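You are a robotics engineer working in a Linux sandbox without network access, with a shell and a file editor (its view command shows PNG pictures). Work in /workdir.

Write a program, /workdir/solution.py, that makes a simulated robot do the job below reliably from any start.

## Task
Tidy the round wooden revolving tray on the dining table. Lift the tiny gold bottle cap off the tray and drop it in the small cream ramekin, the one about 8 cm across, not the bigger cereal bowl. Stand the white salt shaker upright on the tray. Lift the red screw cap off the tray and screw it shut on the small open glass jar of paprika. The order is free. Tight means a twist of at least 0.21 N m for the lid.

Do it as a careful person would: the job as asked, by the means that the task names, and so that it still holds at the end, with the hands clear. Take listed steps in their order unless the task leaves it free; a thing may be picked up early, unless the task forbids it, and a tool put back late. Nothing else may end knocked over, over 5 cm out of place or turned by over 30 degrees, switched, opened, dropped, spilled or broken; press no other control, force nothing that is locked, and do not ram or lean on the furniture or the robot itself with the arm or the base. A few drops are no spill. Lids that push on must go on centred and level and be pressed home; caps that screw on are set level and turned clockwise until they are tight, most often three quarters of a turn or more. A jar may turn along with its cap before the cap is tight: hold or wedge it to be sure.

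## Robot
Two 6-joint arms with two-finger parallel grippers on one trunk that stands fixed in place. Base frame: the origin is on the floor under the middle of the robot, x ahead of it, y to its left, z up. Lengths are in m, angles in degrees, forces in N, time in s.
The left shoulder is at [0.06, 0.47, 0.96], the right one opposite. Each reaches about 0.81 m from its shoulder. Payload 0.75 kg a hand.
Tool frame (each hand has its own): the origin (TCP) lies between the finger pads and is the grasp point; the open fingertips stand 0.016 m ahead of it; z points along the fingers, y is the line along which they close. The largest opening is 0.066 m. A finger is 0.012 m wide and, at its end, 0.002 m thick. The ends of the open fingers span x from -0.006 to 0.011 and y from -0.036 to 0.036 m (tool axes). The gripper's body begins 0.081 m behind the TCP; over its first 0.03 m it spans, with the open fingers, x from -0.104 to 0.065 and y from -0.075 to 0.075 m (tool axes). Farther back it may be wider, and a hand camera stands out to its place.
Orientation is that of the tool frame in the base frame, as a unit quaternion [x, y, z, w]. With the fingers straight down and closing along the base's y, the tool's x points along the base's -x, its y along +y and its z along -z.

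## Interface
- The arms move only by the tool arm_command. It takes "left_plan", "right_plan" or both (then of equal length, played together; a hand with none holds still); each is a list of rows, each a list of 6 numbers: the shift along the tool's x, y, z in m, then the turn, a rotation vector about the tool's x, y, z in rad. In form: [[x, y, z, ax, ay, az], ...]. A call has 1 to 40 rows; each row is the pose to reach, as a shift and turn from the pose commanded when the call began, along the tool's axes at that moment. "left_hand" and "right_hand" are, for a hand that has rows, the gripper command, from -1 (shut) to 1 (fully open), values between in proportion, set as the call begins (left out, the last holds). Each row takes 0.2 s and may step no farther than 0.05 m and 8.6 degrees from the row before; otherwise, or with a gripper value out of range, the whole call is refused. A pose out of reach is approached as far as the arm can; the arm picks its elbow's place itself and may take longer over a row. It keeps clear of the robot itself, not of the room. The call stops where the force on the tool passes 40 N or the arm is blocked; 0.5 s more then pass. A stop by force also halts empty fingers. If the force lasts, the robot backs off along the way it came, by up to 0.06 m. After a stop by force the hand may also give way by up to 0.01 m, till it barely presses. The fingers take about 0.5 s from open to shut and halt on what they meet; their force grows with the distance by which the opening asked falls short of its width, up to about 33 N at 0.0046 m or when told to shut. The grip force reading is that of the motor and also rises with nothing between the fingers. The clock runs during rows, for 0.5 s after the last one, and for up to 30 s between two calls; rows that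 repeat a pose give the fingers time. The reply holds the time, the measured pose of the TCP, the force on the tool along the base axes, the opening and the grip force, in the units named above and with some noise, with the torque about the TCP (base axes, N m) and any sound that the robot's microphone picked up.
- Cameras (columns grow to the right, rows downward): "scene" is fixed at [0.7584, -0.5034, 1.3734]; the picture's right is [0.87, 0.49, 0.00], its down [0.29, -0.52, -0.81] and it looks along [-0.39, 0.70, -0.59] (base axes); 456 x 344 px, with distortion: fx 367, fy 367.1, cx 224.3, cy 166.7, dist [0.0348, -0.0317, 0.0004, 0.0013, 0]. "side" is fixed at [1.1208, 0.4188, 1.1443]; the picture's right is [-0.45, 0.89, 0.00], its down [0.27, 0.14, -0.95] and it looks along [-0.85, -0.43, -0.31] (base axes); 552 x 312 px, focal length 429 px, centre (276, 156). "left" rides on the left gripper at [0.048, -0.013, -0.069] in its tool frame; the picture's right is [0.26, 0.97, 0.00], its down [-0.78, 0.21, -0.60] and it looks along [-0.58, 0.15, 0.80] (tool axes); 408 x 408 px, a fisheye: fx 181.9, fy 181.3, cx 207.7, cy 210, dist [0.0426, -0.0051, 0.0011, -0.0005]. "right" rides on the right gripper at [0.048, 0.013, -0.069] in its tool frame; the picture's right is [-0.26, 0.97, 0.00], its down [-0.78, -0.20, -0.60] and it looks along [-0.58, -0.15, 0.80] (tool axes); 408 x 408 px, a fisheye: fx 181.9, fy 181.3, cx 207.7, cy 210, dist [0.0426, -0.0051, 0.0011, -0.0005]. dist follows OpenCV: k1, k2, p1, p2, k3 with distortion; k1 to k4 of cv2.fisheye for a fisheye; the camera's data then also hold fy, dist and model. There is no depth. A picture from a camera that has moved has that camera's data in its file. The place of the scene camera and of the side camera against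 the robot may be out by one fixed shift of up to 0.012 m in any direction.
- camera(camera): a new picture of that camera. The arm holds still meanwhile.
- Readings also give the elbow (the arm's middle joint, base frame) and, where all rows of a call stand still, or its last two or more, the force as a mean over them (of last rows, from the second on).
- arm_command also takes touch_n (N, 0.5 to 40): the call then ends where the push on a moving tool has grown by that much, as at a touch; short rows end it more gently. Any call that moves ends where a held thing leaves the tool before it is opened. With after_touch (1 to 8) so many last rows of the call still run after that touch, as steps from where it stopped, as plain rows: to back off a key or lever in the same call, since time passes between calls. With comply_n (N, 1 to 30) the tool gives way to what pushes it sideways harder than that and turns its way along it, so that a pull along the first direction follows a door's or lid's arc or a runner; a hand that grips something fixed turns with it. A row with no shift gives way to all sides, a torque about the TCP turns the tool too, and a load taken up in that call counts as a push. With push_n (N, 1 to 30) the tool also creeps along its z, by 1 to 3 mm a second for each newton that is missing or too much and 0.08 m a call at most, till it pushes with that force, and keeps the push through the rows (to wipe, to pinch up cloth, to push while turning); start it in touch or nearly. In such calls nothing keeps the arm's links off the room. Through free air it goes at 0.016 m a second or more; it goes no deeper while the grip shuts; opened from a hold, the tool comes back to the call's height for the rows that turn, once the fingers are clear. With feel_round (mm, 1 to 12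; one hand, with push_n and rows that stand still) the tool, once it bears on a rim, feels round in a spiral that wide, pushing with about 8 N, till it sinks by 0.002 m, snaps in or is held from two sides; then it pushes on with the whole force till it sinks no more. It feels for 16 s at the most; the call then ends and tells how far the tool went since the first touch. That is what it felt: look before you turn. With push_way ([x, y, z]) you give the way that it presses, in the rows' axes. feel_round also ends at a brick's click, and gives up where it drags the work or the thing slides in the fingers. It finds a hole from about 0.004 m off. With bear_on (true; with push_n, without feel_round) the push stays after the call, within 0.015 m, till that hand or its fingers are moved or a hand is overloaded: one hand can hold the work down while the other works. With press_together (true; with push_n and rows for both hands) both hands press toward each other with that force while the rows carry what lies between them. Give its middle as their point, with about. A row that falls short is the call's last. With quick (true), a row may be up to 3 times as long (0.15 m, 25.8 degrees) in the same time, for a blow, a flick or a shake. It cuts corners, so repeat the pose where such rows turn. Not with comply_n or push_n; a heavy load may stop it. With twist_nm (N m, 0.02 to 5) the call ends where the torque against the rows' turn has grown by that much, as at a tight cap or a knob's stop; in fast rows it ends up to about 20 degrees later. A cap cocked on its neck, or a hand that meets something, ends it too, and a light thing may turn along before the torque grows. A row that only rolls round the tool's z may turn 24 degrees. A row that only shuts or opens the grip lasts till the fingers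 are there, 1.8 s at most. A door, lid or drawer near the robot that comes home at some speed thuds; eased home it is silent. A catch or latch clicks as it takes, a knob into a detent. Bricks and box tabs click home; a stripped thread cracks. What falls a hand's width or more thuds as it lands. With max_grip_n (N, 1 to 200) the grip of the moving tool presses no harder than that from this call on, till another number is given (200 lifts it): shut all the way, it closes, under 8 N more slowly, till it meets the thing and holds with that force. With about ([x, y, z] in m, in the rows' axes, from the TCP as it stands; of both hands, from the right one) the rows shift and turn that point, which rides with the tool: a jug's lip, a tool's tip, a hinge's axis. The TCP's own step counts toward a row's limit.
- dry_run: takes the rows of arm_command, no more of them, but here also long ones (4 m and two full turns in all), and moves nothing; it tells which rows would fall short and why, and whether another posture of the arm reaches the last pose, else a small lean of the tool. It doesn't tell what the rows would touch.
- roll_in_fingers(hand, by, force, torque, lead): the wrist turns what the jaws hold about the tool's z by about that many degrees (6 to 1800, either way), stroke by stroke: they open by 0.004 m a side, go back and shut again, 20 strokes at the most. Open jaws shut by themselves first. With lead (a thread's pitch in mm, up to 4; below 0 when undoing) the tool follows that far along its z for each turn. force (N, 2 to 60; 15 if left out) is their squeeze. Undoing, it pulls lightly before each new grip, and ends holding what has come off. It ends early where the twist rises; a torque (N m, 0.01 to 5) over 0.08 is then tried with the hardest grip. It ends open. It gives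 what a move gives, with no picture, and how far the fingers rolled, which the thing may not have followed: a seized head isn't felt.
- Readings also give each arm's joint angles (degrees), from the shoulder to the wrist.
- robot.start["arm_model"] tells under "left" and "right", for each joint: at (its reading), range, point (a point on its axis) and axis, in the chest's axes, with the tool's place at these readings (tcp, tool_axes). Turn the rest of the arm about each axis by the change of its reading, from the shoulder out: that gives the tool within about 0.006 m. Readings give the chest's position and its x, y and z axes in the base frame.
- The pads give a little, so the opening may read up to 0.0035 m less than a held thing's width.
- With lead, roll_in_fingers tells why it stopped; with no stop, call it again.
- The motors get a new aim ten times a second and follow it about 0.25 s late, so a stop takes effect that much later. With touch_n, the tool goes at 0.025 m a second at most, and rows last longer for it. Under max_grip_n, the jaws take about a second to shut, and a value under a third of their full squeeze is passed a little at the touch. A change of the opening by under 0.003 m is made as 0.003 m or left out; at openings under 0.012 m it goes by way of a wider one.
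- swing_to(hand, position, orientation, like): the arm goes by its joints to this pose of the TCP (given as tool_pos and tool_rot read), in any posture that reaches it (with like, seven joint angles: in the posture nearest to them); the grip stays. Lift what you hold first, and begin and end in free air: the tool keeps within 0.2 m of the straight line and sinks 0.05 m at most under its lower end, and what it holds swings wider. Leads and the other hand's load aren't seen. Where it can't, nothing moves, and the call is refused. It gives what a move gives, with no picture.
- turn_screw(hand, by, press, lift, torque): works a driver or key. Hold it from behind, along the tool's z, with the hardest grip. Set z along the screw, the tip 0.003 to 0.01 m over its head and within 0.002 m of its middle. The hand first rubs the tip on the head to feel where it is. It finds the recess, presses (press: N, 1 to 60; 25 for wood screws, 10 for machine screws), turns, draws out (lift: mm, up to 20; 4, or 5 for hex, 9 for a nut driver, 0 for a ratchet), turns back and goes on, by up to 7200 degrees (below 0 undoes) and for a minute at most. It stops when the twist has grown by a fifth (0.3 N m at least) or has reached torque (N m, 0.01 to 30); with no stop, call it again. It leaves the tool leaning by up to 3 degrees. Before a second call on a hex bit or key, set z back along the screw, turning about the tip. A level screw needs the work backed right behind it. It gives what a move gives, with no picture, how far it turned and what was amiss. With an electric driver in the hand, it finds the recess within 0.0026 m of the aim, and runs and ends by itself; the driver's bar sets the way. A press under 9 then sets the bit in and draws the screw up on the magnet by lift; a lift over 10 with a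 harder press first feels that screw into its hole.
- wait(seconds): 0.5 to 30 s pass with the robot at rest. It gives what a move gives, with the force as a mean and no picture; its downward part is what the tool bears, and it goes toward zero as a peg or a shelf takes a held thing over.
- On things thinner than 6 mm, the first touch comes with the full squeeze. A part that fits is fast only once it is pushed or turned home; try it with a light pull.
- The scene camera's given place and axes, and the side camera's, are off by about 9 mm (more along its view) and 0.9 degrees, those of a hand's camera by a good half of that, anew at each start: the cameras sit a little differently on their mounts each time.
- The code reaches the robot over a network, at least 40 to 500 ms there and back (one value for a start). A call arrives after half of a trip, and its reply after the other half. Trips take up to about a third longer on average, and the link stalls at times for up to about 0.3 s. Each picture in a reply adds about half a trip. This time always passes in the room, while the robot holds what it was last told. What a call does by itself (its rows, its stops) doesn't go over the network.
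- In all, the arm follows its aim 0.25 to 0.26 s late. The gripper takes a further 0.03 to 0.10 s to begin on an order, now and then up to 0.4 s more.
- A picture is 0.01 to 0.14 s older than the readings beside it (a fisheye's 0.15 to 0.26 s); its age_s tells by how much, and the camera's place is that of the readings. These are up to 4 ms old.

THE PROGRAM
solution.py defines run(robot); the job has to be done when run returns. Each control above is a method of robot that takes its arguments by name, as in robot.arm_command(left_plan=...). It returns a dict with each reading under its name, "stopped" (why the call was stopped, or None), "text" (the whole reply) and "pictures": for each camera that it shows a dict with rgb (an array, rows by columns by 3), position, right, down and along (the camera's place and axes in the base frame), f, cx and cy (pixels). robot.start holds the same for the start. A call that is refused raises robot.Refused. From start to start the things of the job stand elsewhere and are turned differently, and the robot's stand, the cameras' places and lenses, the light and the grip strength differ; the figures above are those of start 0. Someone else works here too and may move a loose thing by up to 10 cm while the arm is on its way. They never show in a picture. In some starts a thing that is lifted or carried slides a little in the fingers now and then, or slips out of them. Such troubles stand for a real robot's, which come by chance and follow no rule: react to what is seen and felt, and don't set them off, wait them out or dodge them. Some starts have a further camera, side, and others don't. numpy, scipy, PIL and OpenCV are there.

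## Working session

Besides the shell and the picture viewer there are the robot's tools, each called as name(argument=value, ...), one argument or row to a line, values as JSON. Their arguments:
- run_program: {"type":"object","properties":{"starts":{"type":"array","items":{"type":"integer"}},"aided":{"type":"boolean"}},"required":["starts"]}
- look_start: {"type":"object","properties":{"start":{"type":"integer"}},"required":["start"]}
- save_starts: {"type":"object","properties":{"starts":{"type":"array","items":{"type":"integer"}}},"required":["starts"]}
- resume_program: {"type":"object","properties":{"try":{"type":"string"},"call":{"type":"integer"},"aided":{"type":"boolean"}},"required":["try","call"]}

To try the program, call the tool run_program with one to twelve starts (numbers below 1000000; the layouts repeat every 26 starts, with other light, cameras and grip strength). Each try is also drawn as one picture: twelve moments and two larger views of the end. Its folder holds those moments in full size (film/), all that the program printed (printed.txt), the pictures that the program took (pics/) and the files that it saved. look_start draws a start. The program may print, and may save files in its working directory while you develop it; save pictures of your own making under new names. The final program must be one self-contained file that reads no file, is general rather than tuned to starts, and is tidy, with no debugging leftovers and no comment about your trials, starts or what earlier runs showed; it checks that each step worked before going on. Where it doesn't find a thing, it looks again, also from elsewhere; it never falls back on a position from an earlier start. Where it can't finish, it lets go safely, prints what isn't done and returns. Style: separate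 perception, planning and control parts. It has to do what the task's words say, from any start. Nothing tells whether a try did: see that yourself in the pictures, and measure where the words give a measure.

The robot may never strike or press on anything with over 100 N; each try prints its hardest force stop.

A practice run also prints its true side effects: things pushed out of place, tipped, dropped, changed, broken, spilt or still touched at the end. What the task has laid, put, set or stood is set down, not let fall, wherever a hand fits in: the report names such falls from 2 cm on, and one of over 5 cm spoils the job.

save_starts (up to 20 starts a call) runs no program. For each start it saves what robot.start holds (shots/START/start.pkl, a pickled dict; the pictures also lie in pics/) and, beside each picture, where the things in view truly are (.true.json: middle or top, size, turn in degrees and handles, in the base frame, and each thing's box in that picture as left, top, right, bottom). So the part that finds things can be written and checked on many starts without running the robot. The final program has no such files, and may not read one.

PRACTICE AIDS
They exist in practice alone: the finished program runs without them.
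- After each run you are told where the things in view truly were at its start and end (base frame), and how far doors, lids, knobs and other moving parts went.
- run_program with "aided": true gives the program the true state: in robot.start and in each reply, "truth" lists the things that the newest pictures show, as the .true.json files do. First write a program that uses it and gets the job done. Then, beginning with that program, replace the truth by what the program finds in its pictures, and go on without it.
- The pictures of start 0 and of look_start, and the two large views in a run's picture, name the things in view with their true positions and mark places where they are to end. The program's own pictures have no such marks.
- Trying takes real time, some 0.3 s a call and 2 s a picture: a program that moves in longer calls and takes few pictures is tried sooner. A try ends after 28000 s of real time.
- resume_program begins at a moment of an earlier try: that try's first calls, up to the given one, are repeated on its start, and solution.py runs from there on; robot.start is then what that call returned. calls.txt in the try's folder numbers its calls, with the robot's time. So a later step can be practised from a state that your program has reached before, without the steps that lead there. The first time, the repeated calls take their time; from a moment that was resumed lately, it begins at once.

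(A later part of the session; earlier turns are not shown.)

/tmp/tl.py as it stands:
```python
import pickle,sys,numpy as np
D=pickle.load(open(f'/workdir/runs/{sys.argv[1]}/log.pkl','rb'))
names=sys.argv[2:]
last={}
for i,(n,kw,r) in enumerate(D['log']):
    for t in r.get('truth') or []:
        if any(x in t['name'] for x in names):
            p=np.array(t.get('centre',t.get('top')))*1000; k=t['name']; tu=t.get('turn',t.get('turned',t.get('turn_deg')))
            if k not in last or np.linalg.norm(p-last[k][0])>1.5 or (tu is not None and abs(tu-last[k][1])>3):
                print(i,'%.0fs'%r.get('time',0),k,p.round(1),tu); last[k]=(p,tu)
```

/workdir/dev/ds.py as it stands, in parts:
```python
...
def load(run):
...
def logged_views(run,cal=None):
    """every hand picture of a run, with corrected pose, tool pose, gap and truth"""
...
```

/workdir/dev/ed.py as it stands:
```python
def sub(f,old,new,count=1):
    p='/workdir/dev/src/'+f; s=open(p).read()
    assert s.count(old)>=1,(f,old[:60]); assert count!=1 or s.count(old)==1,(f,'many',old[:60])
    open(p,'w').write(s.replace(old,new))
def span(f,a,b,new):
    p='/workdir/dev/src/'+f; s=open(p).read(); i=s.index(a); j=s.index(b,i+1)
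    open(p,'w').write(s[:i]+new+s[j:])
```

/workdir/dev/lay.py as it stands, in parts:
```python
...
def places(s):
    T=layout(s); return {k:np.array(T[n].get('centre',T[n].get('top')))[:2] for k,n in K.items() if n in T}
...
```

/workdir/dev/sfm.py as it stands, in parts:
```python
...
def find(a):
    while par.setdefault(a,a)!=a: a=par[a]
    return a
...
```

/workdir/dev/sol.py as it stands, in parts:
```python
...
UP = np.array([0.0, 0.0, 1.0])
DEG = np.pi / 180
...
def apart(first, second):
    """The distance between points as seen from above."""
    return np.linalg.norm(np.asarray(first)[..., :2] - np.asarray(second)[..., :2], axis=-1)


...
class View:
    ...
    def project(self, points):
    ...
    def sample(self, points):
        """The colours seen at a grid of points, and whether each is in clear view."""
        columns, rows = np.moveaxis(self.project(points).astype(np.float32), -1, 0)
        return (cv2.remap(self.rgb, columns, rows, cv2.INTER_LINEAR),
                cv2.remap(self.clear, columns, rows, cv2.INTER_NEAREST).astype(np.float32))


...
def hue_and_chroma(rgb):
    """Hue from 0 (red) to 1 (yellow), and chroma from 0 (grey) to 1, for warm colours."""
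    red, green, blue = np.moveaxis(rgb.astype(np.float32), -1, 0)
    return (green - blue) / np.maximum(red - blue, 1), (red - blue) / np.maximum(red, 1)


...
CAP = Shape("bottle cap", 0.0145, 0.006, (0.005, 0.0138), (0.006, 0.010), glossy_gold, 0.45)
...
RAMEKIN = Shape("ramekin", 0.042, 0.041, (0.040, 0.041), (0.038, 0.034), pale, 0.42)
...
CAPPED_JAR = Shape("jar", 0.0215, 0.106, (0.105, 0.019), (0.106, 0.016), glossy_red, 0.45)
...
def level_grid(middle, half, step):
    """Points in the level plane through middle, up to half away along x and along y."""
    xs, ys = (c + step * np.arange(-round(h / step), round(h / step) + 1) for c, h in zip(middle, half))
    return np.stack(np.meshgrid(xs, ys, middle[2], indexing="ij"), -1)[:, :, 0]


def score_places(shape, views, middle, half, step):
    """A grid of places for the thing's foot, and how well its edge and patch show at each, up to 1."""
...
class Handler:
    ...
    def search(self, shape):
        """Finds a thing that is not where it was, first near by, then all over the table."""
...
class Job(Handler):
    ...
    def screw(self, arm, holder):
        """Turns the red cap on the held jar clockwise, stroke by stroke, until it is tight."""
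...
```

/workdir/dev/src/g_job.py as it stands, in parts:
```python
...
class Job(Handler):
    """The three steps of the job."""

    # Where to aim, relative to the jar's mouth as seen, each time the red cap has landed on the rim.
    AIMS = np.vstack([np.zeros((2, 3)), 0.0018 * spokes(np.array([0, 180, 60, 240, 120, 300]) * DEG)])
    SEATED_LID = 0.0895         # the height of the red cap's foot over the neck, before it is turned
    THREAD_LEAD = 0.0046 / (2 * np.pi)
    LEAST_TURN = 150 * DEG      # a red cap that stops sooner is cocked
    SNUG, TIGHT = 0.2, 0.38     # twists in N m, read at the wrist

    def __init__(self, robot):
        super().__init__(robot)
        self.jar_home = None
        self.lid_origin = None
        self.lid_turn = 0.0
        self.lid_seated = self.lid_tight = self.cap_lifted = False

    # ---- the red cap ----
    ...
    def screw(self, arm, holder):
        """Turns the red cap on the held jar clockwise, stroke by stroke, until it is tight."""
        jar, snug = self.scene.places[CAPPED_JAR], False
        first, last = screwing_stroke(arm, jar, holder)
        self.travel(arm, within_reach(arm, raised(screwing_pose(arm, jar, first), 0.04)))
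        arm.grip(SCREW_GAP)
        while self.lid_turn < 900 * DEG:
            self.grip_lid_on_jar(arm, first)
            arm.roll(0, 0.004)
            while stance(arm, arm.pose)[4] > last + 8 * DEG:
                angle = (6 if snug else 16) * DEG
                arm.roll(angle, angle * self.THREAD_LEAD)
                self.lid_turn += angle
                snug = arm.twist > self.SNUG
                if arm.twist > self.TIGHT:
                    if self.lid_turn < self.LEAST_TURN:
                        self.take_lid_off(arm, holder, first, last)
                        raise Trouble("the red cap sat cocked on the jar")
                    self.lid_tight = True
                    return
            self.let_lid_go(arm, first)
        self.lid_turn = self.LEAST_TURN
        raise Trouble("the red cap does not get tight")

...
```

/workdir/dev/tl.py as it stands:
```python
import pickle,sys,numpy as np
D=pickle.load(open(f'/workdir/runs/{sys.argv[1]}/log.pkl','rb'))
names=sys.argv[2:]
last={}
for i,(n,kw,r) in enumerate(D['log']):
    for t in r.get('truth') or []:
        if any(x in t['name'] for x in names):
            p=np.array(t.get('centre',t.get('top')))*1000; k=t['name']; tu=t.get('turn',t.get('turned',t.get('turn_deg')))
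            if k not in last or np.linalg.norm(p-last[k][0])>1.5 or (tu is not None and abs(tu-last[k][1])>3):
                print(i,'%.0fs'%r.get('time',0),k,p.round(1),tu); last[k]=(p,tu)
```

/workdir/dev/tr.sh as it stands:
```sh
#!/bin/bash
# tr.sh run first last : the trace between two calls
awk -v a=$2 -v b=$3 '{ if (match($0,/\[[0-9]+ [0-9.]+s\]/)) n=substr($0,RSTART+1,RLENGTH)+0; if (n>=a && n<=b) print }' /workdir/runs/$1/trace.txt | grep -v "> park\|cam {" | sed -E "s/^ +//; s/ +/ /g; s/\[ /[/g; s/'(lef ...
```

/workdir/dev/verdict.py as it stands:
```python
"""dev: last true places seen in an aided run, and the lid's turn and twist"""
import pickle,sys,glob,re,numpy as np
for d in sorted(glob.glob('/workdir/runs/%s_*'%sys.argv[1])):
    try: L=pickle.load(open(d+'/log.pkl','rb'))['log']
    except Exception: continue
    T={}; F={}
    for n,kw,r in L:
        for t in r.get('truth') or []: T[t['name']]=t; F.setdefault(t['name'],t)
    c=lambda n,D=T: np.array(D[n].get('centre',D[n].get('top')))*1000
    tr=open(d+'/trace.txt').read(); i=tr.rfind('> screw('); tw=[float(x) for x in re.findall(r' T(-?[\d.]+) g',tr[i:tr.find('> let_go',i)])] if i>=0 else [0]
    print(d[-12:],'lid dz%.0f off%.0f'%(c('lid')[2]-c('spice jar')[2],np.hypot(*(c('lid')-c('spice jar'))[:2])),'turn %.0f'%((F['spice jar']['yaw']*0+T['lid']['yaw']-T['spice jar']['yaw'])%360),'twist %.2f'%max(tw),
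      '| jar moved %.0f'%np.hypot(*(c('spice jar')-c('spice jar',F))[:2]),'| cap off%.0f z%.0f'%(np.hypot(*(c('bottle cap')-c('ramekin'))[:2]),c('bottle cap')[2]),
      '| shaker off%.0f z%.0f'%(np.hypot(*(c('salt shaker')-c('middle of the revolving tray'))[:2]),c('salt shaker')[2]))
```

```bash
cd /workdir; python3 - <<'E'
import glob,re,pickle
for d in sorted(glob.glob('runs/03[34]_*')+glob.glob('runs/040_*')):
    try: tr=open(d+'/trace.txt').read()
    except: continue
    i=tr.rfind('> screw('); seg=tr[i:tr.find('> let_go',i)]
    L=[(int(y),float(T)) for y,T in re.findall(r'arm[12] +[lr] p\[[^\]]+\] t-?\d+ y(-?\d+) .* T(-?[\d.]+) g3',seg)]
    y0=L[-1][0]
    print(d[-3:],' '.join('%d:%.2f'%(y-y0,T) for y,T in L[-9:]))
L=pickle.load(open('runs/040_start201/log.pkl','rb'))['log']; print([k for k in L[172][2] if not k.startswith(('left_','right_'))])
E
```

```text
118 -21:0.04 -22:-0.03 74:-0.09 59:-0.03 43:0.01 27:0.01 11:0.25 6:0.38 0:0.39
133 -21:0.10 -22:-0.05 74:0.07 59:0.12 43:0.14 27:0.12 11:0.29 6:0.37 0:0.51
135 -22:0.08 -22:0.01 74:0.06 59:0.07 42:0.05 26:0.01 11:0.26 5:0.32 0:0.50
137 116:0.01 100:-0.06 84:0.02 69:0.00 53:0.12 37:0.09 21:0.19 5:0.23 0:0.47
138 106:0.01 91:0.10 74:0.03 59:-0.01 42:0.03 26:0.01 11:0.23 6:0.36 0:0.45
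139 -1:-0.00 -17:-0.01 -18:-0.03 78:0.03 63:0.11 46:-0.02 31:0.02 15:0.16 0:0.41
141 18:0.18 3:0.17 -14:0.04 -30:0.13 -30:-0.07 46:0.09 30:0.05 15:0.15 0:0.39
148 -12:0.15 -28:0.13 -28:0.00 68:0.04 53:0.12 37:0.15 21:0.15 5:0.27 0:0.38
149 -22:0.12 -22:-0.07 73:0.02 58:0.01 42:0.10 26:0.02 11:0.24 5:0.30 0:0.47
150 106:0.00 90:0.04 74:0.03 58:0.05 42:0.03 26:0.05 11:0.30 6:0.36 0:0.39
154 117:-0.01 101:0.09 86:0.19 70:0.23 63:0.00 47:0.08 31:0.15 15:0.17 0:0.39
155 116:0.08 101:0.04 84:0.03 68:0.02 53:0.02 37:0.10 20:0.04 5:0.35 0:0.45
156 -22:0.07 -22:-0.02 74:0.01 58:0.02 43:0.03 27:0.06 12:0.25 6:0.35 0:0.49
157 106:0.09 91:0.06 74:0.03 59:0.14 43:0.00 26:0.05 11:0.37 5:0.30 0:0.40
158 10:0.06 -5:0.13 -22:0.08 -38:0.11 -53:0.35 -53:0.00 10:0.03 5:0.30 0:0.42
160 -11:0.14 -27:0.11 -27:-0.07 68:0.05 53:0.05 37:0.05 21:0.09 6:0.25 0:0.51
162 -21:0.01 -21:0.01 74:-0.05 59:-0.01 43:0.10 27:0.02 12:0.25 6:0.36 0:0.47
166 127:0.18 111:-0.00 95:0.13 79:0.06 63:0.04 47:0.06 31:0.03 15:0.04 0:0.43
168 117:-0.02 101:0.02 85:0.15 69:0.13 53:0.00 37:0.15 21:0.00 5:0.20 0:0.46
169 107:0.04 90:0.07 74:0.05 58:0.03 42:0.06 27:0.10 11:0.29 6:0.35 0:0.39
170 -11:0.09 -27:0.10 -28:-0.03 68:-0.05 53:-0.01 36:0.02 21:0.08 6:0.34 0:0.39
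171 117:0.12 101:0.12 85:0.12 69:0.13 53:0.06 37:0.12 21:0.12 6:0.33 0:0.38
172 10:0.05 -5:0.11 -21:0.15 -37:0.19 -53:0.33 -53:0.00 10:0.01 6:0.36 0:0.45
173 117:0.21 111:0.16 95:0.20 79:0.15 63:0.13 47:0.04 31:0.10 15:0.09 0:0.38
166 107:0.15 91:0.09 75:0.14 59:0.02 43:0.03 27:0.01 12:0.23 6:0.34 0:0.39
192 128:0.16 112:0.01 96:0.17 80:0.15 64:0.05 48:0.10 32:0.01 15:0.02 0:0.38
194 117:-0.04 101:0.02 85:-0.04 69:-0.03 53:0.15 37:0.01 21:0.07 6:0.28 0:0.42
195 -21:0.03 -21:0.01 74:0.01 59:0.04 43:0.06 27:0.03 12:0.25 6:0.33 0:0.45
196 -15:-0.01 80:-0.11 65:0.05 49:0.07 33:0.13 18:0.25 12:0.26 6:0.36 0:0.40
197 97:0.07 81:0.01 65:0.11 49:0.00 33:0.07 18:0.22 12:0.32 6:0.35 0:0.48
198 1:0.06 -15:0.07 -31:0.04 -46:0.28 -46:-0.03 17:0.01 12:0.28 6:0.36 0:0.43
199 116:0.07 100:0.08 85:0.10 68:0.17 52:0.12 37:0.17 21:0.09 5:0.30 0:0.40
200 -33:0.19 -49:0.17 -49:-0.03 58:0.06 43:0.09 27:0.08 12:0.22 6:0.33 0:0.38
201 -13:0.05 -14:0.08 82:-0.08 66:-0.00 50:0.02 34:0.02 19:0.19 4:0.37 0:0.94
202 116:0.01 100:0.14 85:0.15 69:0.14 53:0.16 36:0.04 20:0.02 5:0.23 0:0.46
203 -50:-0.11 14:-0.04 -1:0.10 -18:-0.02 -34:-0.04 -49:0.18 -49:-0.01 14:-0.04 0:0.40
['stopped', 'text', 'time', "left joints allow a turn about the tool's z of", 'chest position', 'chest axes', 'truth', 'pictures']
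```

```bash
cd /workdir; cat > /tmp/e6.py <<'E'
from ed import *
sub('g_job.py','''    SNUG, TIGHT = 0.2, 0.38     # twists in N m, read at the wrist
''','''    SNUG, FIRM = 0.17, 0.3      # twists in N m, read at the wrist, whose friction adds up to 0.2
    TIGHT = 0.18                # the sum of what the twist has exceeded FIRM by, step after step
''')
sub('g_job.py','''        jar, snug = self.scene.places[CAPPED_JAR], False
''','''        jar, snug, strain = self.scene.places[CAPPED_JAR], False, 0.0
''')
sub('g_job.py','''                angle = (6 if snug else 16) * DEG
''','''                angle = (2.5 if strain else 6 if snug else 16) * DEG
''')
sub('g_job.py','''                if arm.twist > self.TIGHT:
''','''                strain += max(arm.twist - self.FIRM, 0)
                if strain > self.TIGHT:
''')
E
PYTHONPATH=/workdir/dev:$PYTHONPATH python3 /tmp/e6.py; dev/build.sh; cat >> dev/verdict.py <<'E'
    if len(sys.argv)>2:
        seg=tr[i:tr.find('> let_go',i)]; Q=[(int(y),float(t)) for y,t in re.findall(r'arm[12] +[lr] p\[[^\]]+\] t-?\d+ y(-?\d+) .* T(-?[\d.]+) g3',seg)]
        print('     ',' '.join('%d:%.2f'%(y-Q[-1][0],t) for y,t in Q[-10:]))
E
```

```text
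(no output)
```

run_program(
  starts=[204,205,206,207,208,209,210,211,212,213,214,215],
  aided=true,
)

```text
start 204: the program ran to its end; ended at 449 s after 308 calls; force stops 0; side effects: none; picture: runs/041_start204/film.png
truly, at the start (base frame, m): bottle cap middle [0.541, 0.077, 0.78], turned 121.0 degrees; ramekin middle [0.228, 0.326, 0.77], turned 147.0 degrees; salt shaker middle [0.573, -0.142, 0.791], turned 13.0 degrees; middle of the revolving tray top [0.484, 0.153, 0.777], turned 45.0 degrees; spice jar middle [0.341, 0.353, 0.8], turned 4.0 degrees; lid middle [0.399, 0.167, 0.786], turned 45.0 degrees; revolving tray top middle [0.484, 0.153, 0.772], turned to -0.0 degrees (shut 0.0, open 360.0); blue dish cloth middle [0.621, 0.438, 0.751], its own corners [[0.843, 0.448, 0.751], [0.62, 0.652, 0.752], [0.41, 0.432, 0.751], [0.633, 0.227, 0.751]], 100% lying open
truly, at the end (base frame, m): bottle cap middle [0.23, 0.322, 0.759], turned 130.0 degrees; ramekin middle [0.228, 0.326, 0.77], turned 147.0 degrees; salt shaker middle [0.452, 0.107, 0.818], turned 62.0 degrees; middle of the revolving tray top [0.484, 0.153, 0.777], turned 55.0 degrees; spice jar middle [0.343, 0.35, 0.8], turned -5.0 degrees; lid middle [0.343, 0.35, 0.845], turned 151.0 degrees
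truly, parts that move: revolving tray top turns from 0 (shut) to 360 (open) degrees: -0 at the start, -0.2 to 10.4 on the way, 10.3 at the end
[214] T: a move was stopped (stopped in row 5 (left hand): the held thing left the tool; the commanded pose i
calls 309 pics 59 time 449

start 205: the program ran to its end; ended at 394 s after 260 calls; force stops 0; side effects: none; picture: runs/041_start205/film.png
truly, at the start (base frame, m): bottle cap middle [0.488, 0.284, 0.78], turned -149.0 degrees; ramekin middle [0.318, 0.39, 0.77], turned 67.0 degrees; salt shaker middle [0.568, -0.067, 0.791], turned -108.0 degrees; middle of the revolving tray top [0.476, 0.16, 0.777], turned 45.0 degrees; spice jar middle [0.219, 0.329, 0.8], turned 161.0 degrees; lid middle [0.391, 0.175, 0.786], turned 45.0 degrees; revolving tray top middle [0.476, 0.16, 0.772], turned to -0.0 degrees (shut 0.0, open 360.0)
truly, at the end (base frame, m): bottle cap middle [0.321, 0.387, 0.759], turned -86.0 degrees; ramekin middle [0.318, 0.39, 0.77], turned 67.0 degrees; salt shaker middle [0.454, 0.128, 0.818], turned -69.0 degrees; middle of the revolving tray top [0.476, 0.16, 0.777], turned 43.0 degrees; spice jar middle [0.218, 0.331, 0.8], turned 161.0 degrees; lid middle [0.218, 0.331, 0.845], turned 141.0 degrees
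truly, parts that move: revolving tray top turns from 0 (shut) to 360 (open) degrees: -0 at the start, -2.3 to 1 on the way, -2.3 at the end
calls 261 pics 50 time 394

start 206: the program ran to its end; ended at 384 s after 287 calls; force stops 0; side effects: none; picture: runs/041_start206/film.png
truly, at the start (base frame, m): bottle cap middle [0.518, 0.068, 0.78], turned 57.0 degrees; ramekin middle [0.343, 0.428, 0.77], turned -136.0 degrees; salt shaker middle [0.588, -0.079, 0.791], turned -83.0 degrees; middle of the revolving tray top [0.47, 0.167, 0.777], turned 45.0 degrees; spice jar middle [0.268, 0.18, 0.8], turned 154.0 degrees; lid middle [0.385, 0.181, 0.786], turned 45.0 degrees; revolving tray top middle [0.47, 0.167, 0.772], turned to -0.0 degrees (shut 0.0, open 360.0)
truly, at the end (base frame, m): bottle cap middle [0.348, 0.43, 0.759], turned 101.0 degrees; ramekin middle [0.343, 0.428, 0.77], turned -136.0 degrees; salt shaker middle [0.447, 0.138, 0.818], turned -36.0 degrees; middle of the revolving tray top [0.47, 0.167, 0.777], turned 49.0 degrees; spice jar middle [0.267, 0.18, 0.8], turned 153.0 degrees; lid middle [0.267, 0.18, 0.845], turned 128.0 degrees
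truly, parts that move: revolving tray top turns from 0 (shut) to 360 (open) degrees: -0 at the start, -0 to 4.3 on the way, 4 at the end
[208] T: the bottle cap is no longer between the fingers
calls 288 pics 50 time 384

start 207: the program ran to its end; ended at 368 s after 269 calls; force stops 0; side effects: none; picture: runs/041_start207/film.png
truly, at the start (base frame, m): bottle cap middle [0.508, 0.138, 0.78], turned -19.0 degrees; ramekin middle [0.296, 0.351, 0.77], turned -37.0 degrees; salt shaker middle [0.615, -0.161, 0.791], turned 124.0 degrees; middle of the revolving tray top [0.504, 0.132, 0.777], turned 45.0 degrees; spice jar middle [0.287, 0.156, 0.8], turned 146.0 degrees; lid middle [0.419, 0.146, 0.786], turned 45.0 degrees; revolving tray top middle [0.504, 0.132, 0.772], turned to -0.0 degrees (shut 0.0, open 360.0); blue dish cloth middle [0.621, 0.438, 0.751], its own corners [[0.843, 0.448, 0.751], [0.62, 0.652, 0.752], [0.41, 0.432, 0.751], [0.633, 0.227, 0.751]], 100% lying open
truly, at the end (base frame, m): bottle cap middle [0.296, 0.349, 0.759], turned -15.0 degrees; ramekin middle [0.296, 0.351, 0.77], turned -37.0 degrees; salt shaker middle [0.479, 0.094, 0.818], turned 163.0 degrees; middle of the revolving tray top [0.504, 0.132, 0.777], turned 45.0 degrees; spice jar middle [0.29, 0.157, 0.8], turned 145.0 degrees; lid middle [0.29, 0.157, 0.845], turned 133.0 degrees
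truly, parts that move: revolving tray top turns from 0 (shut) to 360 (open) degrees: -0 at the start, -0.2 to 1.4 on the way, 0.5 at the end
calls 270 pics 54 time 368

start 208: the program ran to its end; ended at 402 s after 271 calls; force stops 0; side effects: none; picture: runs/041_start208/film.png
truly, at the start (base frame, m): bottle cap middle [0.661, 0.119, 0.78], turned 167.0 degrees; ramekin middle [0.332, 0.31, 0.77], turned 108.0 degrees; salt shaker middle [0.643, -0.132, 0.791], turned 64.0 degrees; middle of the revolving tray top [0.582, 0.054, 0.777], turned 45.0 degrees; spice jar middle [0.383, 0.087, 0.8], turned 165.0 degrees; lid middle [0.497, 0.068, 0.786], turned 45.0 degrees; revolving tray top middle [0.582, 0.054, 0.772], turned to -0.0 degrees (shut 0.0, open 360.0)
truly, at the end (base frame, m): bottle cap middle [0.33, 0.31, 0.759], turned 57.0 degrees; ramekin middle [0.332, 0.31, 0.77], turned 108.0 degrees; salt shaker middle [0.566, 0.029, 0.818], turned 93.0 degrees; middle of the revolving tray top [0.582, 0.054, 0.777], turned 42.0 degrees; spice jar middle [0.385, 0.084, 0.8], turned 166.0 degrees
truly, parts that move: revolving tray top turns from 0 (shut) to 360 (open) degrees: -0 at the start, -3.9 to 0.3 on the way, -3.5 at the end
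[187] T: a move was stopped (stopped in row 12 (left hand): the held thing left the tool; the commanded pose 
calls 272 pics 50 time 402

start 209: the program ran to its end; ended at 443 s after 295 calls; force stops 0; side effects: none; picture: runs/041_start209/film.png
truly, at the start (base frame, m): bottle cap middle [0.479, -0.226, 0.78], turned 80.0 degrees; ramekin middle [0.593, 0.075, 0.77], turned -78.0 degrees; salt shaker middle [0.425, -0.412, 0.791], turned -17.0 degrees; middle of the revolving tray top [0.45, -0.194, 0.777], turned 0.0 degrees; spice jar middle [0.318, 0.059, 0.8], turned 132.0 degrees; lid middle [0.4, -0.124, 0.786], turned 0.0 degrees; revolving tray top middle [0.45, -0.194, 0.772], turned to -0.0 degrees (shut 0.0, open 360.0)
truly, at the end (base frame, m): bottle cap middle [0.595, 0.076, 0.759], turned -153.0 degrees; ramekin middle [0.593, 0.075, 0.77], turned -78.0 degrees; salt shaker middle [0.453, -0.196, 0.818], turned 8.0 degrees; middle of the revolving tray top [0.45, -0.194, 0.777], turned 1.0 degrees; spice jar middle [0.32, 0.061, 0.8], turned 133.0 degrees; mug middle [0.413, -0.696, 0.796], turned -160.0 degrees; revolving tray top middle [0.45, -0.194, 0.772], turned to 1.5 degrees (shut 0.0, open 360.0)
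truly, parts that move: revolving tray top turns from 0 (shut) to 360 (open) degrees: -0 at the start, -1.1 to 1.5 on the way, 1.5 at the end
calls 296 pics 48 time 443

start 210: the program ran to its end; ended at 461 s after 288 calls; force stops 0; side effects: none; picture: runs/041_start210/film.png
truly, at the start (base frame, m): bottle cap middle [0.508, 0.202, 0.78], turned 140.0 degrees; ramekin middle [0.39, 0.361, 0.77], turned 111.0 degrees; salt shaker middle [0.604, -0.107, 0.791], turned -62.0 degrees; middle of the revolving tray top [0.503, 0.134, 0.777], turned 45.0 degrees; spice jar middle [0.227, 0.334, 0.8], turned 21.0 degrees; lid middle [0.418, 0.148, 0.786], turned 45.0 degrees; revolving tray top middle [0.503, 0.134, 0.772], turned to -0.0 degrees (shut 0.0, open 360.0); blue dish cloth middle [0.621, 0.438, 0.751], its own corners [[0.843, 0.448, 0.751], [0.619, 0.652, 0.752], [0.41, 0.432, 0.751], [0.633, 0.228, 0.751]], 100% lying open
truly, at the end (base frame, m): bottle cap middle [0.392, 0.361, 0.759], turned 148.0 degrees; ramekin middle [0.39, 0.361, 0.77], turned 111.0 degrees; salt shaker middle [0.478, 0.101, 0.818], turned -23.0 degrees; middle of the revolving tray top [0.503, 0.134, 0.777], turned 44.0 degrees; spice jar middle [0.232, 0.332, 0.8], turned 21.0 degrees; lid middle [0.232, 0.332, 0.845], turned 143.0 degrees
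truly, parts that move: revolving tray top turns from 0 (shut) to 360 (open) degrees: -0 at the start, -1.4 to 0.1 on the way, -0.8 at the end
calls 289 pics 52 time 460

start 211: the program ran to its end; ended at 490 s after 274 calls; force stops 0; side effects: none; picture: runs/041_start211/film.png
truly, at the start (base frame, m): bottle cap middle [0.362, -0.273, 0.78], turned -41.0 degrees; ramekin middle [0.542, 0.026, 0.77], turned -174.0 degrees; salt shaker middle [0.39, -0.441, 0.791], turned -32.0 degrees; middle of the revolving tray top [0.45, -0.227, 0.777], turned 0.0 degrees; spice jar middle [0.341, -0.053, 0.8], turned 166.0 degrees; lid middle [0.4, -0.157, 0.786], turned 0.0 degrees; revolving tray top middle [0.45, -0.227, 0.772], turned to -0.0 degrees (shut 0.0, open 360.0)
truly, at the end (base frame, m): bottle cap middle [0.529, -0.03, 0.763], turned -109.0 degrees; ramekin middle [0.542, 0.026, 0.77], turned -174.0 degrees; salt shaker middle [0.459, -0.229, 0.818], turned -12.0 degrees; middle of the revolving tray top [0.45, -0.227, 0.777], turned -1.0 degrees; spice jar middle [0.338, -0.055, 0.8], turned 164.0 degrees; mug middle [0.413, -0.696, 0.796], turned -160.0 degrees; revolving tray top middle [0.45, -0.227, 0.772], turned to -0.7 degrees (shut 0.0, open 360.0)
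truly, parts that move: revolving tray top turns from 0 (shut) to 360 (open) degrees: -0 at the start, -0.9 to -0 on the way, -0.7 at the end
[194] T: a move was stopped (stopped in row 8 (right hand): the held thing left the tool; the commanded pose 
[213] T: the salt shaker is no longer before the fingers
[231] T: a move was stopped (stopped in row 5 (right hand): the held thing left the tool; the commanded pose 
calls 275 pics 53 time 490

start 212: the program ran to its end; ended at 351 s after 219 calls; force stops 0; side effects: none; picture: runs/041_start212/film.png
truly, at the start (base frame, m): bottle cap middle [0.593, 0.192, 0.78], turned -130.0 degrees; ramekin middle [0.387, 0.329, 0.77], turned -159.0 degrees; salt shaker middle [0.626, -0.173, 0.791], turned -161.0 degrees; middle of the revolving tray top [0.551, 0.085, 0.777], turned 45.0 degrees; spice jar middle [0.322, 0.145, 0.8], turned -2.0 degrees; lid middle [0.466, 0.1, 0.786], turned 45.0 degrees; revolving tray top middle [0.551, 0.085, 0.772], turned to -0.0 degrees (shut 0.0, open 360.0); blue dish cloth middle [0.656, 0.403, 0.751], its own corners [[0.878, 0.412, 0.751], [0.655, 0.617, 0.752], [0.445, 0.396, 0.751], [0.669, 0.192, 0.751]], 100% lying open
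truly, at the end (base frame, m): bottle cap middle [0.383, 0.33, 0.759], turned 175.0 degrees; ramekin middle [0.387, 0.329, 0.77], turned -159.0 degrees; salt shaker middle [0.525, 0.048, 0.818], turned -141.0 degrees; middle of the revolving tray top [0.551, 0.085, 0.777], turned 44.0 degrees; spice jar middle [0.323, 0.143, 0.8], turned -4.0 degrees; lid middle [0.323, 0.143, 0.845], turned 135.0 degrees
truly, parts that move: revolving tray top turns from 0 (shut) to 360 (open) degrees: -0 at the start, -0.9 to 0.1 on the way, -0.9 at the end
calls 220 pics 42 time 351

start 213: the program ran to its end; ended at 371 s after 233 calls; force stops 0; side effects: none; picture: runs/041_start213/film.png
truly, at the start (base frame, m): bottle cap middle [0.546, -0.021, 0.78], turned 22.0 degrees; ramekin middle [0.437, 0.229, 0.77], turned -39.0 degrees; salt shaker middle [0.626, -0.15, 0.791], turned 20.0 degrees; middle of the revolving tray top [0.586, 0.05, 0.777], turned 45.0 degrees; spice jar middle [0.339, 0.206, 0.8], turned -131.0 degrees; lid middle [0.501, 0.064, 0.786], turned 45.0 degrees
truly, at the end (base frame, m): bottle cap middle [0.437, 0.23, 0.759], turned 42.0 degrees; ramekin middle [0.437, 0.229, 0.77], turned -39.0 degrees; salt shaker middle [0.557, 0.022, 0.818], turned -10.0 degrees; middle of the revolving tray top [0.586, 0.05, 0.777], turned 47.0 degrees; spice jar middle [0.338, 0.204, 0.8], turned -131.0 degrees; lid middle [0.338, 0.204, 0.845], turned 141.0 degrees
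truly, parts that move: revolving tray top turns from 0 (shut) to 360 (open) degrees: -0 at the start, -0.2 to 2.4 on the way, 2.4 at the end
calls 234 pics 44 time 370

start 214: the program ran to its end; ended at 533 s after 304 calls; force stops 0; side effects: none; picture: runs/041_start214/film.png
truly, at the start (base frame, m): bottle cap middle [0.405, -0.269, 0.78], turned 30.0 degrees; ramekin middle [0.434, 0.075, 0.77], turned -170.0 degrees; salt shaker middle [0.436, -0.476, 0.791], turned -126.0 degrees; middle of the revolving tray top [0.45, -0.238, 0.777], turned 0.0 degrees; spice jar middle [0.501, -0.018, 0.8], turned 68.0 degrees; lid middle [0.4, -0.168, 0.786], turned 0.0 degrees; revolving tray top middle [0.45, -0.238, 0.772], turned to -0.0 degrees (shut 0.0, open 360.0)
truly, at the end (base frame, m): bottle cap middle [0.437, 0.077, 0.759], turned 162.0 degrees; ramekin middle [0.434, 0.075, 0.77], turned -170.0 degrees; salt shaker middle [0.455, -0.239, 0.818], turned -95.0 degrees; middle of the revolving tray top [0.45, -0.238, 0.777], turned 5.0 degrees; spice jar middle [0.506, -0.01, 0.8], turned 65.0 degrees; mug middle [0.413, -0.696, 0.796], turned -160.0 degrees; revolving tray top middle [0.45, -0.238, 0.772], turned to 4.9 degrees (shut 0.0, open 360.0)
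truly, parts that move: revolving tray top turns from 0 (shut) to 360 (open) degrees: -0 at the start, -3.4 to 5.4 on the way, 4.9 at the end
[217] T: the fingers missed the bottle cap
calls 305 pics 56 time 533

start 215: the program ran to its end; ended at 1119 s after 633 calls; force stops 0; side effects: none; picture: runs/041_start215/film.png
truly, at the start (base frame, m): bottle cap middle [0.573, 0.155, 0.78], turned 22.0 degrees; ramekin middle [0.292, 0.398, 0.77], turned -7.0 degrees; salt shaker middle [0.643, -0.113, 0.791], turned 141.0 degrees; middle of the revolving tray top [0.501, 0.135, 0.777], turned 45.0 degrees; spice jar middle [0.266, 0.197, 0.8], turned -97.0 degrees; lid middle [0.417, 0.149, 0.786], turned 45.0 degrees; revolving tray top middle [0.501, 0.135, 0.772], turned to -0.0 degrees (shut 0.0, open 360.0); blue dish cloth middle [0.621, 0.438, 0.751], its own corners [[0.843, 0.448, 0.751], [0.62, 0.652, 0.752], [0.41, 0.432, 0.751], [0.633, 0.227, 0.751]], 100% lying open
truly, at the end (base frame, m): bottle cap middle [0.313, 0.292, 0.753], turned 16.0 degrees; ramekin middle [0.294, 0.325, 0.77], turned -5.0 degrees; salt shaker middle [0.475, 0.104, 0.818], turned 163.0 degrees; middle of the revolving tray top [0.501, 0.135, 0.777], turned 44.0 degrees; spice jar middle [0.263, 0.196, 0.8], turned -98.0 degrees; lid middle [0.263, 0.196, 0.845], turned 119.0 degrees
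truly, parts that move: revolving tray top turns from 0 (shut) to 360 (open) degrees: -0 at the start, -0.9 to 0.3 on the way, -0.9 at the end
[175] T: a move was stopped (stopped in row 14 (left hand): the held thing left the tool; the commanded pose 
[223] T: the bottle cap is not found twice in one place
[254] T: the fingers missed the bottle cap
[324] T: the bottle cap is not to be seen
[392] T: the bottle cap is not to be seen
[459] T: the bottle cap is not to be seen
Not done: the bottle cap is not in the ramekin, because the bottle cap is not to be seen.
calls 634 pics 226 time 1119
```

```bash
cd /workdir; python3 dev/verdict.py 041 1
```

```text
041_start204 lid dz45 off0 turn 156 twist 0.42 | jar moved 4 | cap off4 z759 | shaker off56 z818
      92:0.05 76:-0.02 60:0.08 44:-0.09 28:0.10 13:0.27 7:0.34 4:0.41 2:0.30 0:0.42
041_start205 lid dz45 off0 turn 340 twist 0.47 | jar moved 2 | cap off4 z759 | shaker off39 z818
      106:0.07 90:0.03 74:0.03 58:-0.01 42:0.02 26:0.05 11:0.22 5:0.31 2:0.47 0:0.38
041_start206 lid dz45 off0 turn 335 twist 0.42 | jar moved 1 | cap off5 z759 | shaker off37 z818
      -4:-0.01 -20:0.01 -35:0.01 -51:0.19 -51:0.01 12:0.03 7:0.30 5:0.31 3:0.34 0:0.42
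041_start207 lid dz45 off0 turn 348 twist 0.47 | jar moved 3 | cap off2 z759 | shaker off45 z818
      116:0.08 100:0.09 84:0.04 68:0.02 52:0.02 36:0.03 20:0.01 5:0.37 3:0.39 0:0.47
041_start208 lid dz45 off0 turn 319 twist 0.45 | jar moved 4 | cap off2 z759 | shaker off30 z818
      -23:0.08 -23:-0.11 73:0.05 58:0.05 42:0.08 26:0.19 20:0.10 5:0.39 2:0.34 0:0.45
041_start209 lid dz45 off0 turn 338 twist 0.41 | jar moved 3 | cap off2 z759 | shaker off4 z818
      -23:0.12 -39:0.15 -55:0.07 -55:-0.02 24:0.01 9:0.32 7:0.28 4:0.35 2:0.39 0:0.41
041_start210 lid dz45 off0 turn 122 twist 0.42 | jar moved 5 | cap off2 z759 | shaker off41 z818
      -38:0.18 -39:-0.12 62:0.10 57:0.17 41:0.20 36:0.15 20:0.10 5:0.34 2:0.41 0:0.42
041_start211 lid dz45 off0 turn 304 twist 0.42 | jar moved 4 | cap off57 z763 | shaker off9 z818
      -8:0.10 -24:0.07 -24:-0.08 71:0.03 55:0.11 40:0.12 23:0.06 8:0.30 2:0.38 0:0.42
041_start212 lid dz45 off0 turn 139 twist 0.49 | jar moved 2 | cap off4 z759 | shaker off45 z818
      122:0.08 106:0.10 90:0.03 74:0.03 58:0.05 42:0.02 26:0.20 20:0.10 5:0.26 0:0.49
041_start213 lid dz45 off0 turn 272 twist 0.43 | jar moved 2 | cap off1 z759 | shaker off40 z818
      0:0.12 -15:0.06 -31:0.08 -32:0.02 64:0.01 49:0.08 33:0.02 17:0.08 2:0.40 0:0.43
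041_start214 lid dz45 off0 turn 25 twist 0.43 | jar moved 9 | cap off4 z759 | shaker off5 z818
      110:0.07 94:0.05 78:0.09 62:0.05 45:0.02 30:-0.01 14:0.18 9:0.29 3:0.43 0:0.41
041_start215 lid dz45 off0 turn 217 twist 0.44 | jar moved 3 | cap off38 z753 | shaker off40 z818
      109:-0.00 92:-0.02 76:0.03 60:-0.05 44:-0.05 29:0.06 13:0.18 8:0.30 2:0.35 0:0.44
```

```bash
cd /workdir; dev/tr.sh 041_start211 186 204 130; python3 dev/tl.py 041_start211 "bottle cap" | tail -8; echo; dev/tr.sh 041_start215 170 256 110 | grep -v "arm[0-9]"; python3 dev/tl.py 041_start215 "bottle cap" ramekin | tail -22
```

```text
[186 333.5s] arm3 r p[364. -269.2 48.8] t0 y-1 l0 F[-11 -5 4] T0.05 g42.9 
[187 334.9s] arm2 r p[364.2 -268.8 47.7] t0 y-0 l0 F[-4 -3 4] T-0.06 g42.9 
[188 336.3s] arm2 r p[364. -269.2 47.3] t0 y-0 l0 F[1 1 5] T-0.04 g42.9 
[189 337.7s] arm2 r p[364.2 -269.1 46.3] t0 y-0 l0 F[2 2 6] T-0.01 g42.9 
[190 339.1s] arm2 r p[363.1 -269.6 44.2] t0 y-0 l0 F[4 2 7] T0.04 g42.9 
[191 340.6s] arm2 {h: -1.0} r p[362.8 -269.8 43.8] t0 y-0 l0 F[-1 0 7] T-0.03 g25.7 
= pick -> Choice(0 right t0 y-0)
= fetch -> Choice(0 right t0 y-0)
[192 342.5s] arm3 r p[362.2 -270.8 64. ] t-0 y-0 l0 F[-2 0 -11] T0.04 g25.7 
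[193 345.8s] arm12 r p[476.6 -108. 75.4] t21 y-0 l0 F[-10 -10 4] T0.01 g25.7 
[194 348.7s] arm9 r p[530.7 9.3 74.5] t34 y0 l0 F[1 1 -1] T0.04 g0.0 STOP stopped in row 8 (right hand): the held thing left the t
TROUBLE in drop_cap(): a move was stopped (stopped in row 8 (right hand): the held thing left the tool; the commanded pose is now 
> let_go()
[195 349.9s] arm1 r p[529.8 9. 71.8] t34 y0 l0 F[17 17 -2] T0.05 g0.0 
[196 352.1s] arm2 {h: 1.0} r p[529.7 9.1 71.5] t34 y0 l0 F[7 6 2] T-0.03 g65.7 
[197 354.2s] arm6 r p[513.4 -8.5 123.1] t34 y0 l0 F[20 18 -5] T-0.07 g65.7 
[198 358.6s] arm17 r p[318.7 -467.9 331.8] t2 y1 l1 F[14 1 6] T-0.04 g65.7 
[199 360.2s] arm3 r p[309.9 -472.3 329.2] t1 y1 l2 F[13 0 6] T0.00 g65.7 
> drop_cap()
> cap_in_ramekin()
> search(ramekin)
> look_round(ramekin)
[200 364.4s] arm16 l p[540.4 25.7 197.9] t31 y0 l0 F[-20 21 -4] T-0.09 g66.0 
= best_place(ramekin) -> ([543. 29. 0.] 0.669) err [1. 3.]
= look_round -> True
= cap_shows_in([543. 29. 0.]) -> True
= cap_in_ramekin -> True
> turn_tray_back()
> stand_shaker()
> look_round(tray)
[203 370.4s] arm17 l p[323.1 464.2 333.1] t2 y-0 l0 F[12 -2 5] T0.03 g66.0 
[204 372.0s] arm3 l p[309.7 470.2 331.3] t1 y-0 l0 F[12 -2 7] T-0.07 g66.0 
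0 0s bottle cap [ 362. -273.  780.] None
191 341s bottle cap [ 360. -270.  780.] None
192 342s bottle cap [ 360. -271.  797.] None
193 346s bottle cap [ 481. -105.  808.] None
194 349s bottle cap [529. -30. 763.] None

= pick -> Choice(6 left t6 y0)
= fetch -> Choice(6 left t6 y0)
TROUBLE in drop_cap(): a move was stopped (stopped in row 14 (left hand): the held thing left the tool; the co
> let_go()
> drop_cap()
> cap_in_ramekin()
> search(ramekin)
> look_round(ramekin)
= best_place(ramekin) -> ([289. 398. 0.] 0.747) err [-3. 0.]
= look_round -> True
= cap_shows_in([289. 398. 0.]) -> False
= cap_in_ramekin -> False
> fetch(bottle cap 42)
> search(bottle cap)
> look_round(bottle cap)
= best_place(bottle cap) -> ([305. 301.3 0. ] 0.643) err [-3. -0.7]
= look_round -> True
> pick(bottle cap)
> approach(bottle cap)
= best_place(bottle cap) -> ([310. 321.3 0. ] 0.261) err [2. 19.3]
> search(bottle cap)
> look_round(bottle cap)
= best_place(bottle cap) -> ([306. 299.3 0. ] 0.299) err [-2. -2.7]
= look_round -> True
= best_place(bottle cap) -> ([311. 321.3 0. ] 0.277) err [3. 19.3]
> search(bottle cap)
> look_round(bottle cap)
= best_place(bottle cap) -> ([306. 299.3 0. ] 0.301) err [-2. -2.7]
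= look_round -> True
= best_place(bottle cap) -> ([306. 299.3 0. ] 0.263) err [-2. -2.7]
> search(bottle cap)
> look_round(bottle cap)
= best_place(bottle cap) -> ([306. 299.3 0. ] 0.304) err [-2. -2.7]
= look_round -> True
= best_place(bottle cap) -> ([306. 299.3 0. ] 0.251) err [-2. -2.7]
> search(bottle cap)
> look_round(bottle cap)
= best_place(bottle cap) -> ([306. 299.3 0. ] 0.311) err [-2. -2.7]
= look_round -> True
= best_place(bottle cap) -> ([306. 299.3 0. ] 0.269) err [-2. -2.7]
> search(bottle cap)
> look_round(bottle cap)
= best_place(bottle cap) -> ([306. 299.3 0. ] 0.358) err [-2. -2.7]
= look_round -> True
= best_place(bottle cap) -> ([311. 320.3 0. ] 0.261) err [3. 18.3]
> search(bottle cap)
> look_round(bottle cap)
= best_place(bottle cap) -> ([307. 299.3 0. ] 0.305) err [-1. -2.7]
= look_round -> True
TROUBLE in approach(bottle cap): the bottle cap is not found twice in one place
> let_go()
> drop_cap()
> cap_in_ramekin()
> search(ramekin)
> look_round(ramekin)
= best_place(ramekin) -> ([280. 341. 0.] 0.764) err [-4. 0.]
= look_round -> True
= cap_shows_in([280. 341. 0.]) -> False
= cap_in_ramekin -> False
> fetch(bottle cap 42)
> pick(bottle cap)
> approach(bottle cap)
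= best_place(bottle cap) -> ([305. 301.3 0. ] 0.619) err [-3. -0.7]
= best_place(bottle cap) -> ([306. 302.3 0. ] 0.670) err [-2. 0.3]
= approach -> Choice(17 left t0 y65)
> straddle_flat(left bottle cap P[306. 302.3 16. ])
= best_place(bottle cap) -> ([308. 301.3 0. ] 0.640) err [-1. -0.7]
= pinpoint(bottle cap [308. 301.3 0. ]) -> [306.8 302.1 0. ]
TROUBLE in pick(bottle cap): the fingers missed the bottle cap
> let_go()
0 0s bottle cap [573. 155. 780.] None
0 0s ramekin [292. 398. 770.] None
172 280s bottle cap [576. 152. 780.] None
173 282s bottle cap [577. 152. 800.] None
174 285s bottle cap [495. 247. 817.] None
175 288s bottle cap [308. 302. 753.] None
189 311s ramekin [284. 341. 770.] None
239 384s ramekin [286. 338. 773.] None
240 386s ramekin [287. 335. 775.] None
241 387s ramekin [289. 331. 777.] None
243 389s ramekin [285. 339. 770.] None
247 394s ramekin [287. 336. 773.] None
248 395s ramekin [288. 333. 775.] None
249 396s ramekin [289. 331. 776.] None
250 398s ramekin [290. 329. 776.] None
251 404s bottle cap [313. 293. 753.] None
251 404s ramekin [293. 325. 773.] None
252 406s ramekin [294. 325. 770.] None
```

```bash
cd /workdir/dev; rm -f /tmp/v*.png; cat > /tmp/t4.py <<'E'
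from ds import *
def crop(v,p,r=70,s=3):
    c=v.project(p).round().astype(int); im=cv2.copyMakeBorder(v.rgb,r,r,r,r,cv2.BORDER_CONSTANT); c=np.clip(c,0,407)
    im=cv2.resize(im[c[1]:c[1]+2*r,c[0]:c[0]+2*r],None,fx=s,fy=s,interpolation=cv2.INTER_CUBIC); cv2.putText(im,str(v.call),(5,20),0,.7,(0,255,0),2); return im
A={v.call:v for v in logged_views('041_start211')}; B={v.call:v for v in logged_views('041_start215')}
print(sorted(B)[35:75])
ims=[crop(A[201],np.array([.54,.01,0.01])),crop(A[202],np.array([.54,.01,0.01]))]
ks=[k for k in sorted(B) if 176<k<256]
ims+=[crop(B[k],np.array([.3,.32,0.01])) for k in (ks[0],ks[2],ks[3],ks[-1])]
cv2.imwrite('/tmp/v1.png',np.vstack([np.hstack(ims[:3]),np.hstack(ims[3:])])[...,::-1])
v=A[202]; ram=np.array([.543,.029,0])
grid = level_grid(ram + RAMEKIN.height * UP, (0.04, 0.04), 0.0007); rgb, clear = view=v.sample(grid)
chroma = hue_and_chroma(rgb)[1][(apart(grid, ram) < 0.033) & (clear > 0)]
print('gold',np.mean(chroma > np.median(chroma) + 0.2),'outline',score_places(CAP, [v], ram + 0.006 * UP, (0.018, 0.018), 0.001)[1].max())
print(A[202].truth['bottle cap'])
E
PYTHONPATH=/workdir/dev:$PYTHONPATH python3 /tmp/t4.py
```

```text
[187, 190, 193, 196, 199, 202, 205, 208, 211, 214, 217, 220, 223, 229, 230, 233, 236, 244, 260, 261, 264, 267, 269, 271, 276, 277, 279, 280, 282, 283, 285, 286, 288, 289, 291, 292, 294, 295, 297, 298]
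gold 0.06342161775232641 outline 0.1710808875319495
{'name': 'bottle cap', 'centre': [0.529, -0.03, 0.763], 'size': [0.029, 0.029, 0.006], 'yaw': -109.0, 'tilt': 90, 'foot_top_z': [0.744, 0.782]}
```

View /tmp/v1.png

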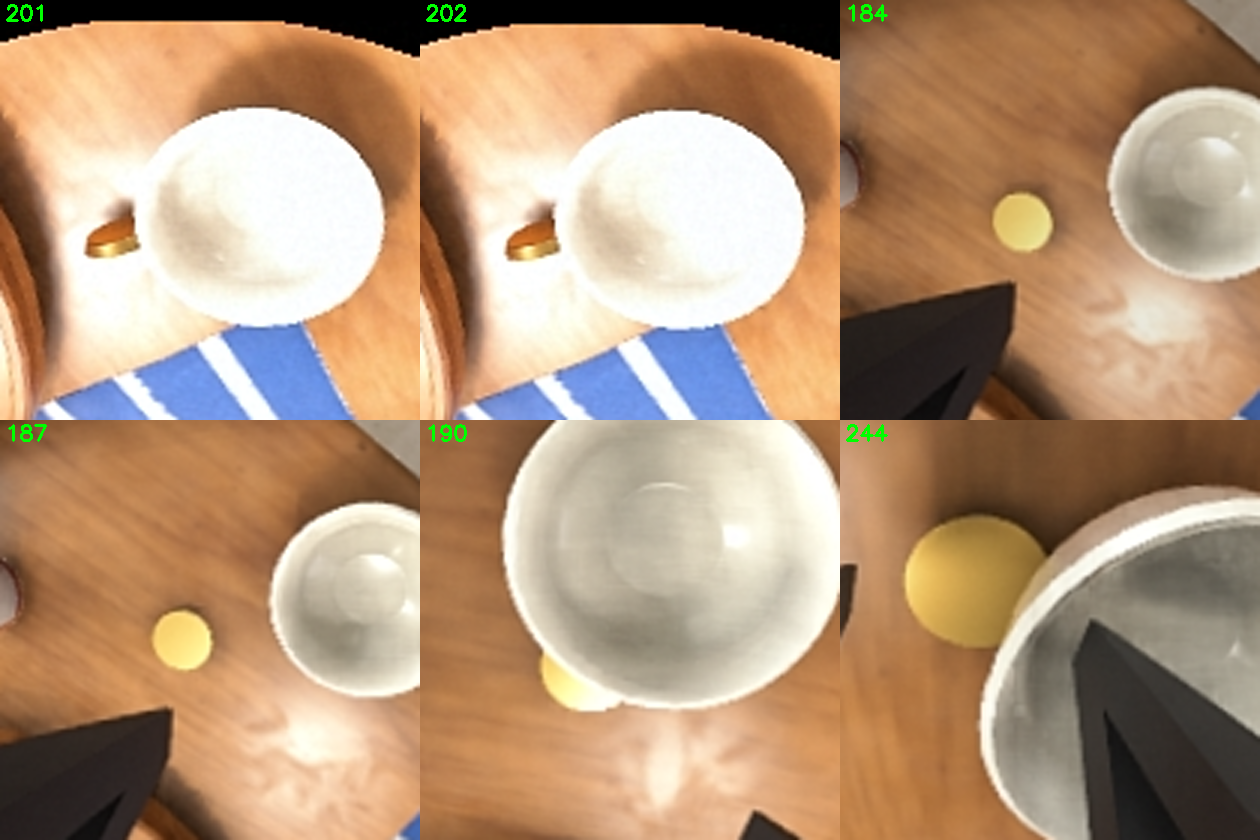

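```bash
cd /workdir; cat > /tmp/t5.py <<'E'
import glob,re,pickle,numpy as np
tot={}
for d in sorted(glob.glob('runs/0[234]*')):
    try: tr=open(d+'/trace.txt').read().split('\n')
    except: continue
    if d[5:8] in('035','036','037','039'): continue
    tot[d[5:8]]=tot.get(d[5:8],0)+1
    held=None; n=0; pk=0; tp=0; t=0
    for l in tr:
        m=re.search(r'> pick\(([^)]*)\)',l)
        if m: held=m.group(1)
        m=re.search(r'\[(\d+) ([\d.]+)s\]',l)
        if m: n=int(m.group(1)); t=float(m.group(2))
        if '= pick' in l: pk=n; tp=t
        if 'TROUBLE' in l and ('left the tool' in l or 'slipped' in l):
            L=pickle.load(open(d+'/log.pkl','rb'))['log']; name={'red cap':'lid','jar':'spice jar','capped jar':'spice jar'}.get(held,held); T=[]
            for k in range(pk,min(n+4,len(L))):
                for x in L[k][2].get('truth') or []:
                    if x['name']==name: T.append((k,x['centre'],x.get('tilt')))
            bef=[x for x in T if x[0]<n]; aft=T[-1] if T else None
            print(d[5:],held,'call +%d %.0fs'%(n-pk,t-tp),'before',bef[-1][1] if bef else None,'after',aft[1:] if aft else None)
print(tot)
E
python3 /tmp/t5.py
```

```text
020_start3 capped jar call +1 3s before [0.342, -0.054, 0.8] after ([1.712, -1.17, 0.022], 90)
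020_start3 salt shaker call +1 2s before [0.309, -0.494, 0.791] after ([0.309, -0.496, 0.791], 0)
026_start17 bottle cap call +1 2s before [0.481, 0.097, 0.78] after ([0.584, 0.026, 0.78], 0)
026_start21 salt shaker call +2 4s before [0.53, -0.027, 0.844] after ([0.544, -0.012, 0.768], 95)
032_start108 salt shaker call +2 4s before [0.624, -0.174, 0.804] after ([0.625, -0.142, 0.791], 0)
034_start166 salt shaker call +2 5s before [0.541, -0.068, 0.81] after ([0.592, 0.014, 0.768], 95)
040_start195 salt shaker call +2 3s before [0.426, -0.443, 0.791] after ([0.426, -0.443, 0.791], 0)
040_start195 salt shaker call +2 4s before [0.427, -0.441, 0.826] after ([0.435, -0.412, 0.791], 0)
040_start195 salt shaker call +1 2s before [0.367, -0.384, 0.791] after ([0.374, -0.393, 0.791], 0)
040_start197 bottle cap call +6 12s before [0.308, 0.322, 0.845] after ([0.441, 0.254, 0.78], 0)
040_start199 salt shaker call +1 2s before [0.628, -0.145, 0.791] after ([0.626, -0.144, 0.791], 0)
041_start204 bottle cap call +2 4s before [0.554, 0.083, 0.809] after ([0.506, 0.12, 0.78], 0)
041_start208 bottle cap call +3 7s before [0.572, 0.169, 0.815] after ([0.402, 0.288, 0.753], 0)
041_start211 bottle cap call +3 8s before [0.481, -0.105, 0.808] after ([0.529, -0.03, 0.763], 90)
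041_start211 salt shaker call +1 3s before [0.39, -0.438, 0.791] after ([0.393, -0.441, 0.791], 0)
041_start215 bottle cap call +3 8s before [0.495, 0.247, 0.817] after ([0.308, 0.302, 0.753], 180)
{'020': 2, '021': 1, '022': 1, '023': 1, '024': 1, '025': 2, '026': 8, '027': 4, '028': 2, '029': 3, '030': 3, '031': 6, '032': 8, '033': 12, '034': 12, '040': 12, '041': 12}
```

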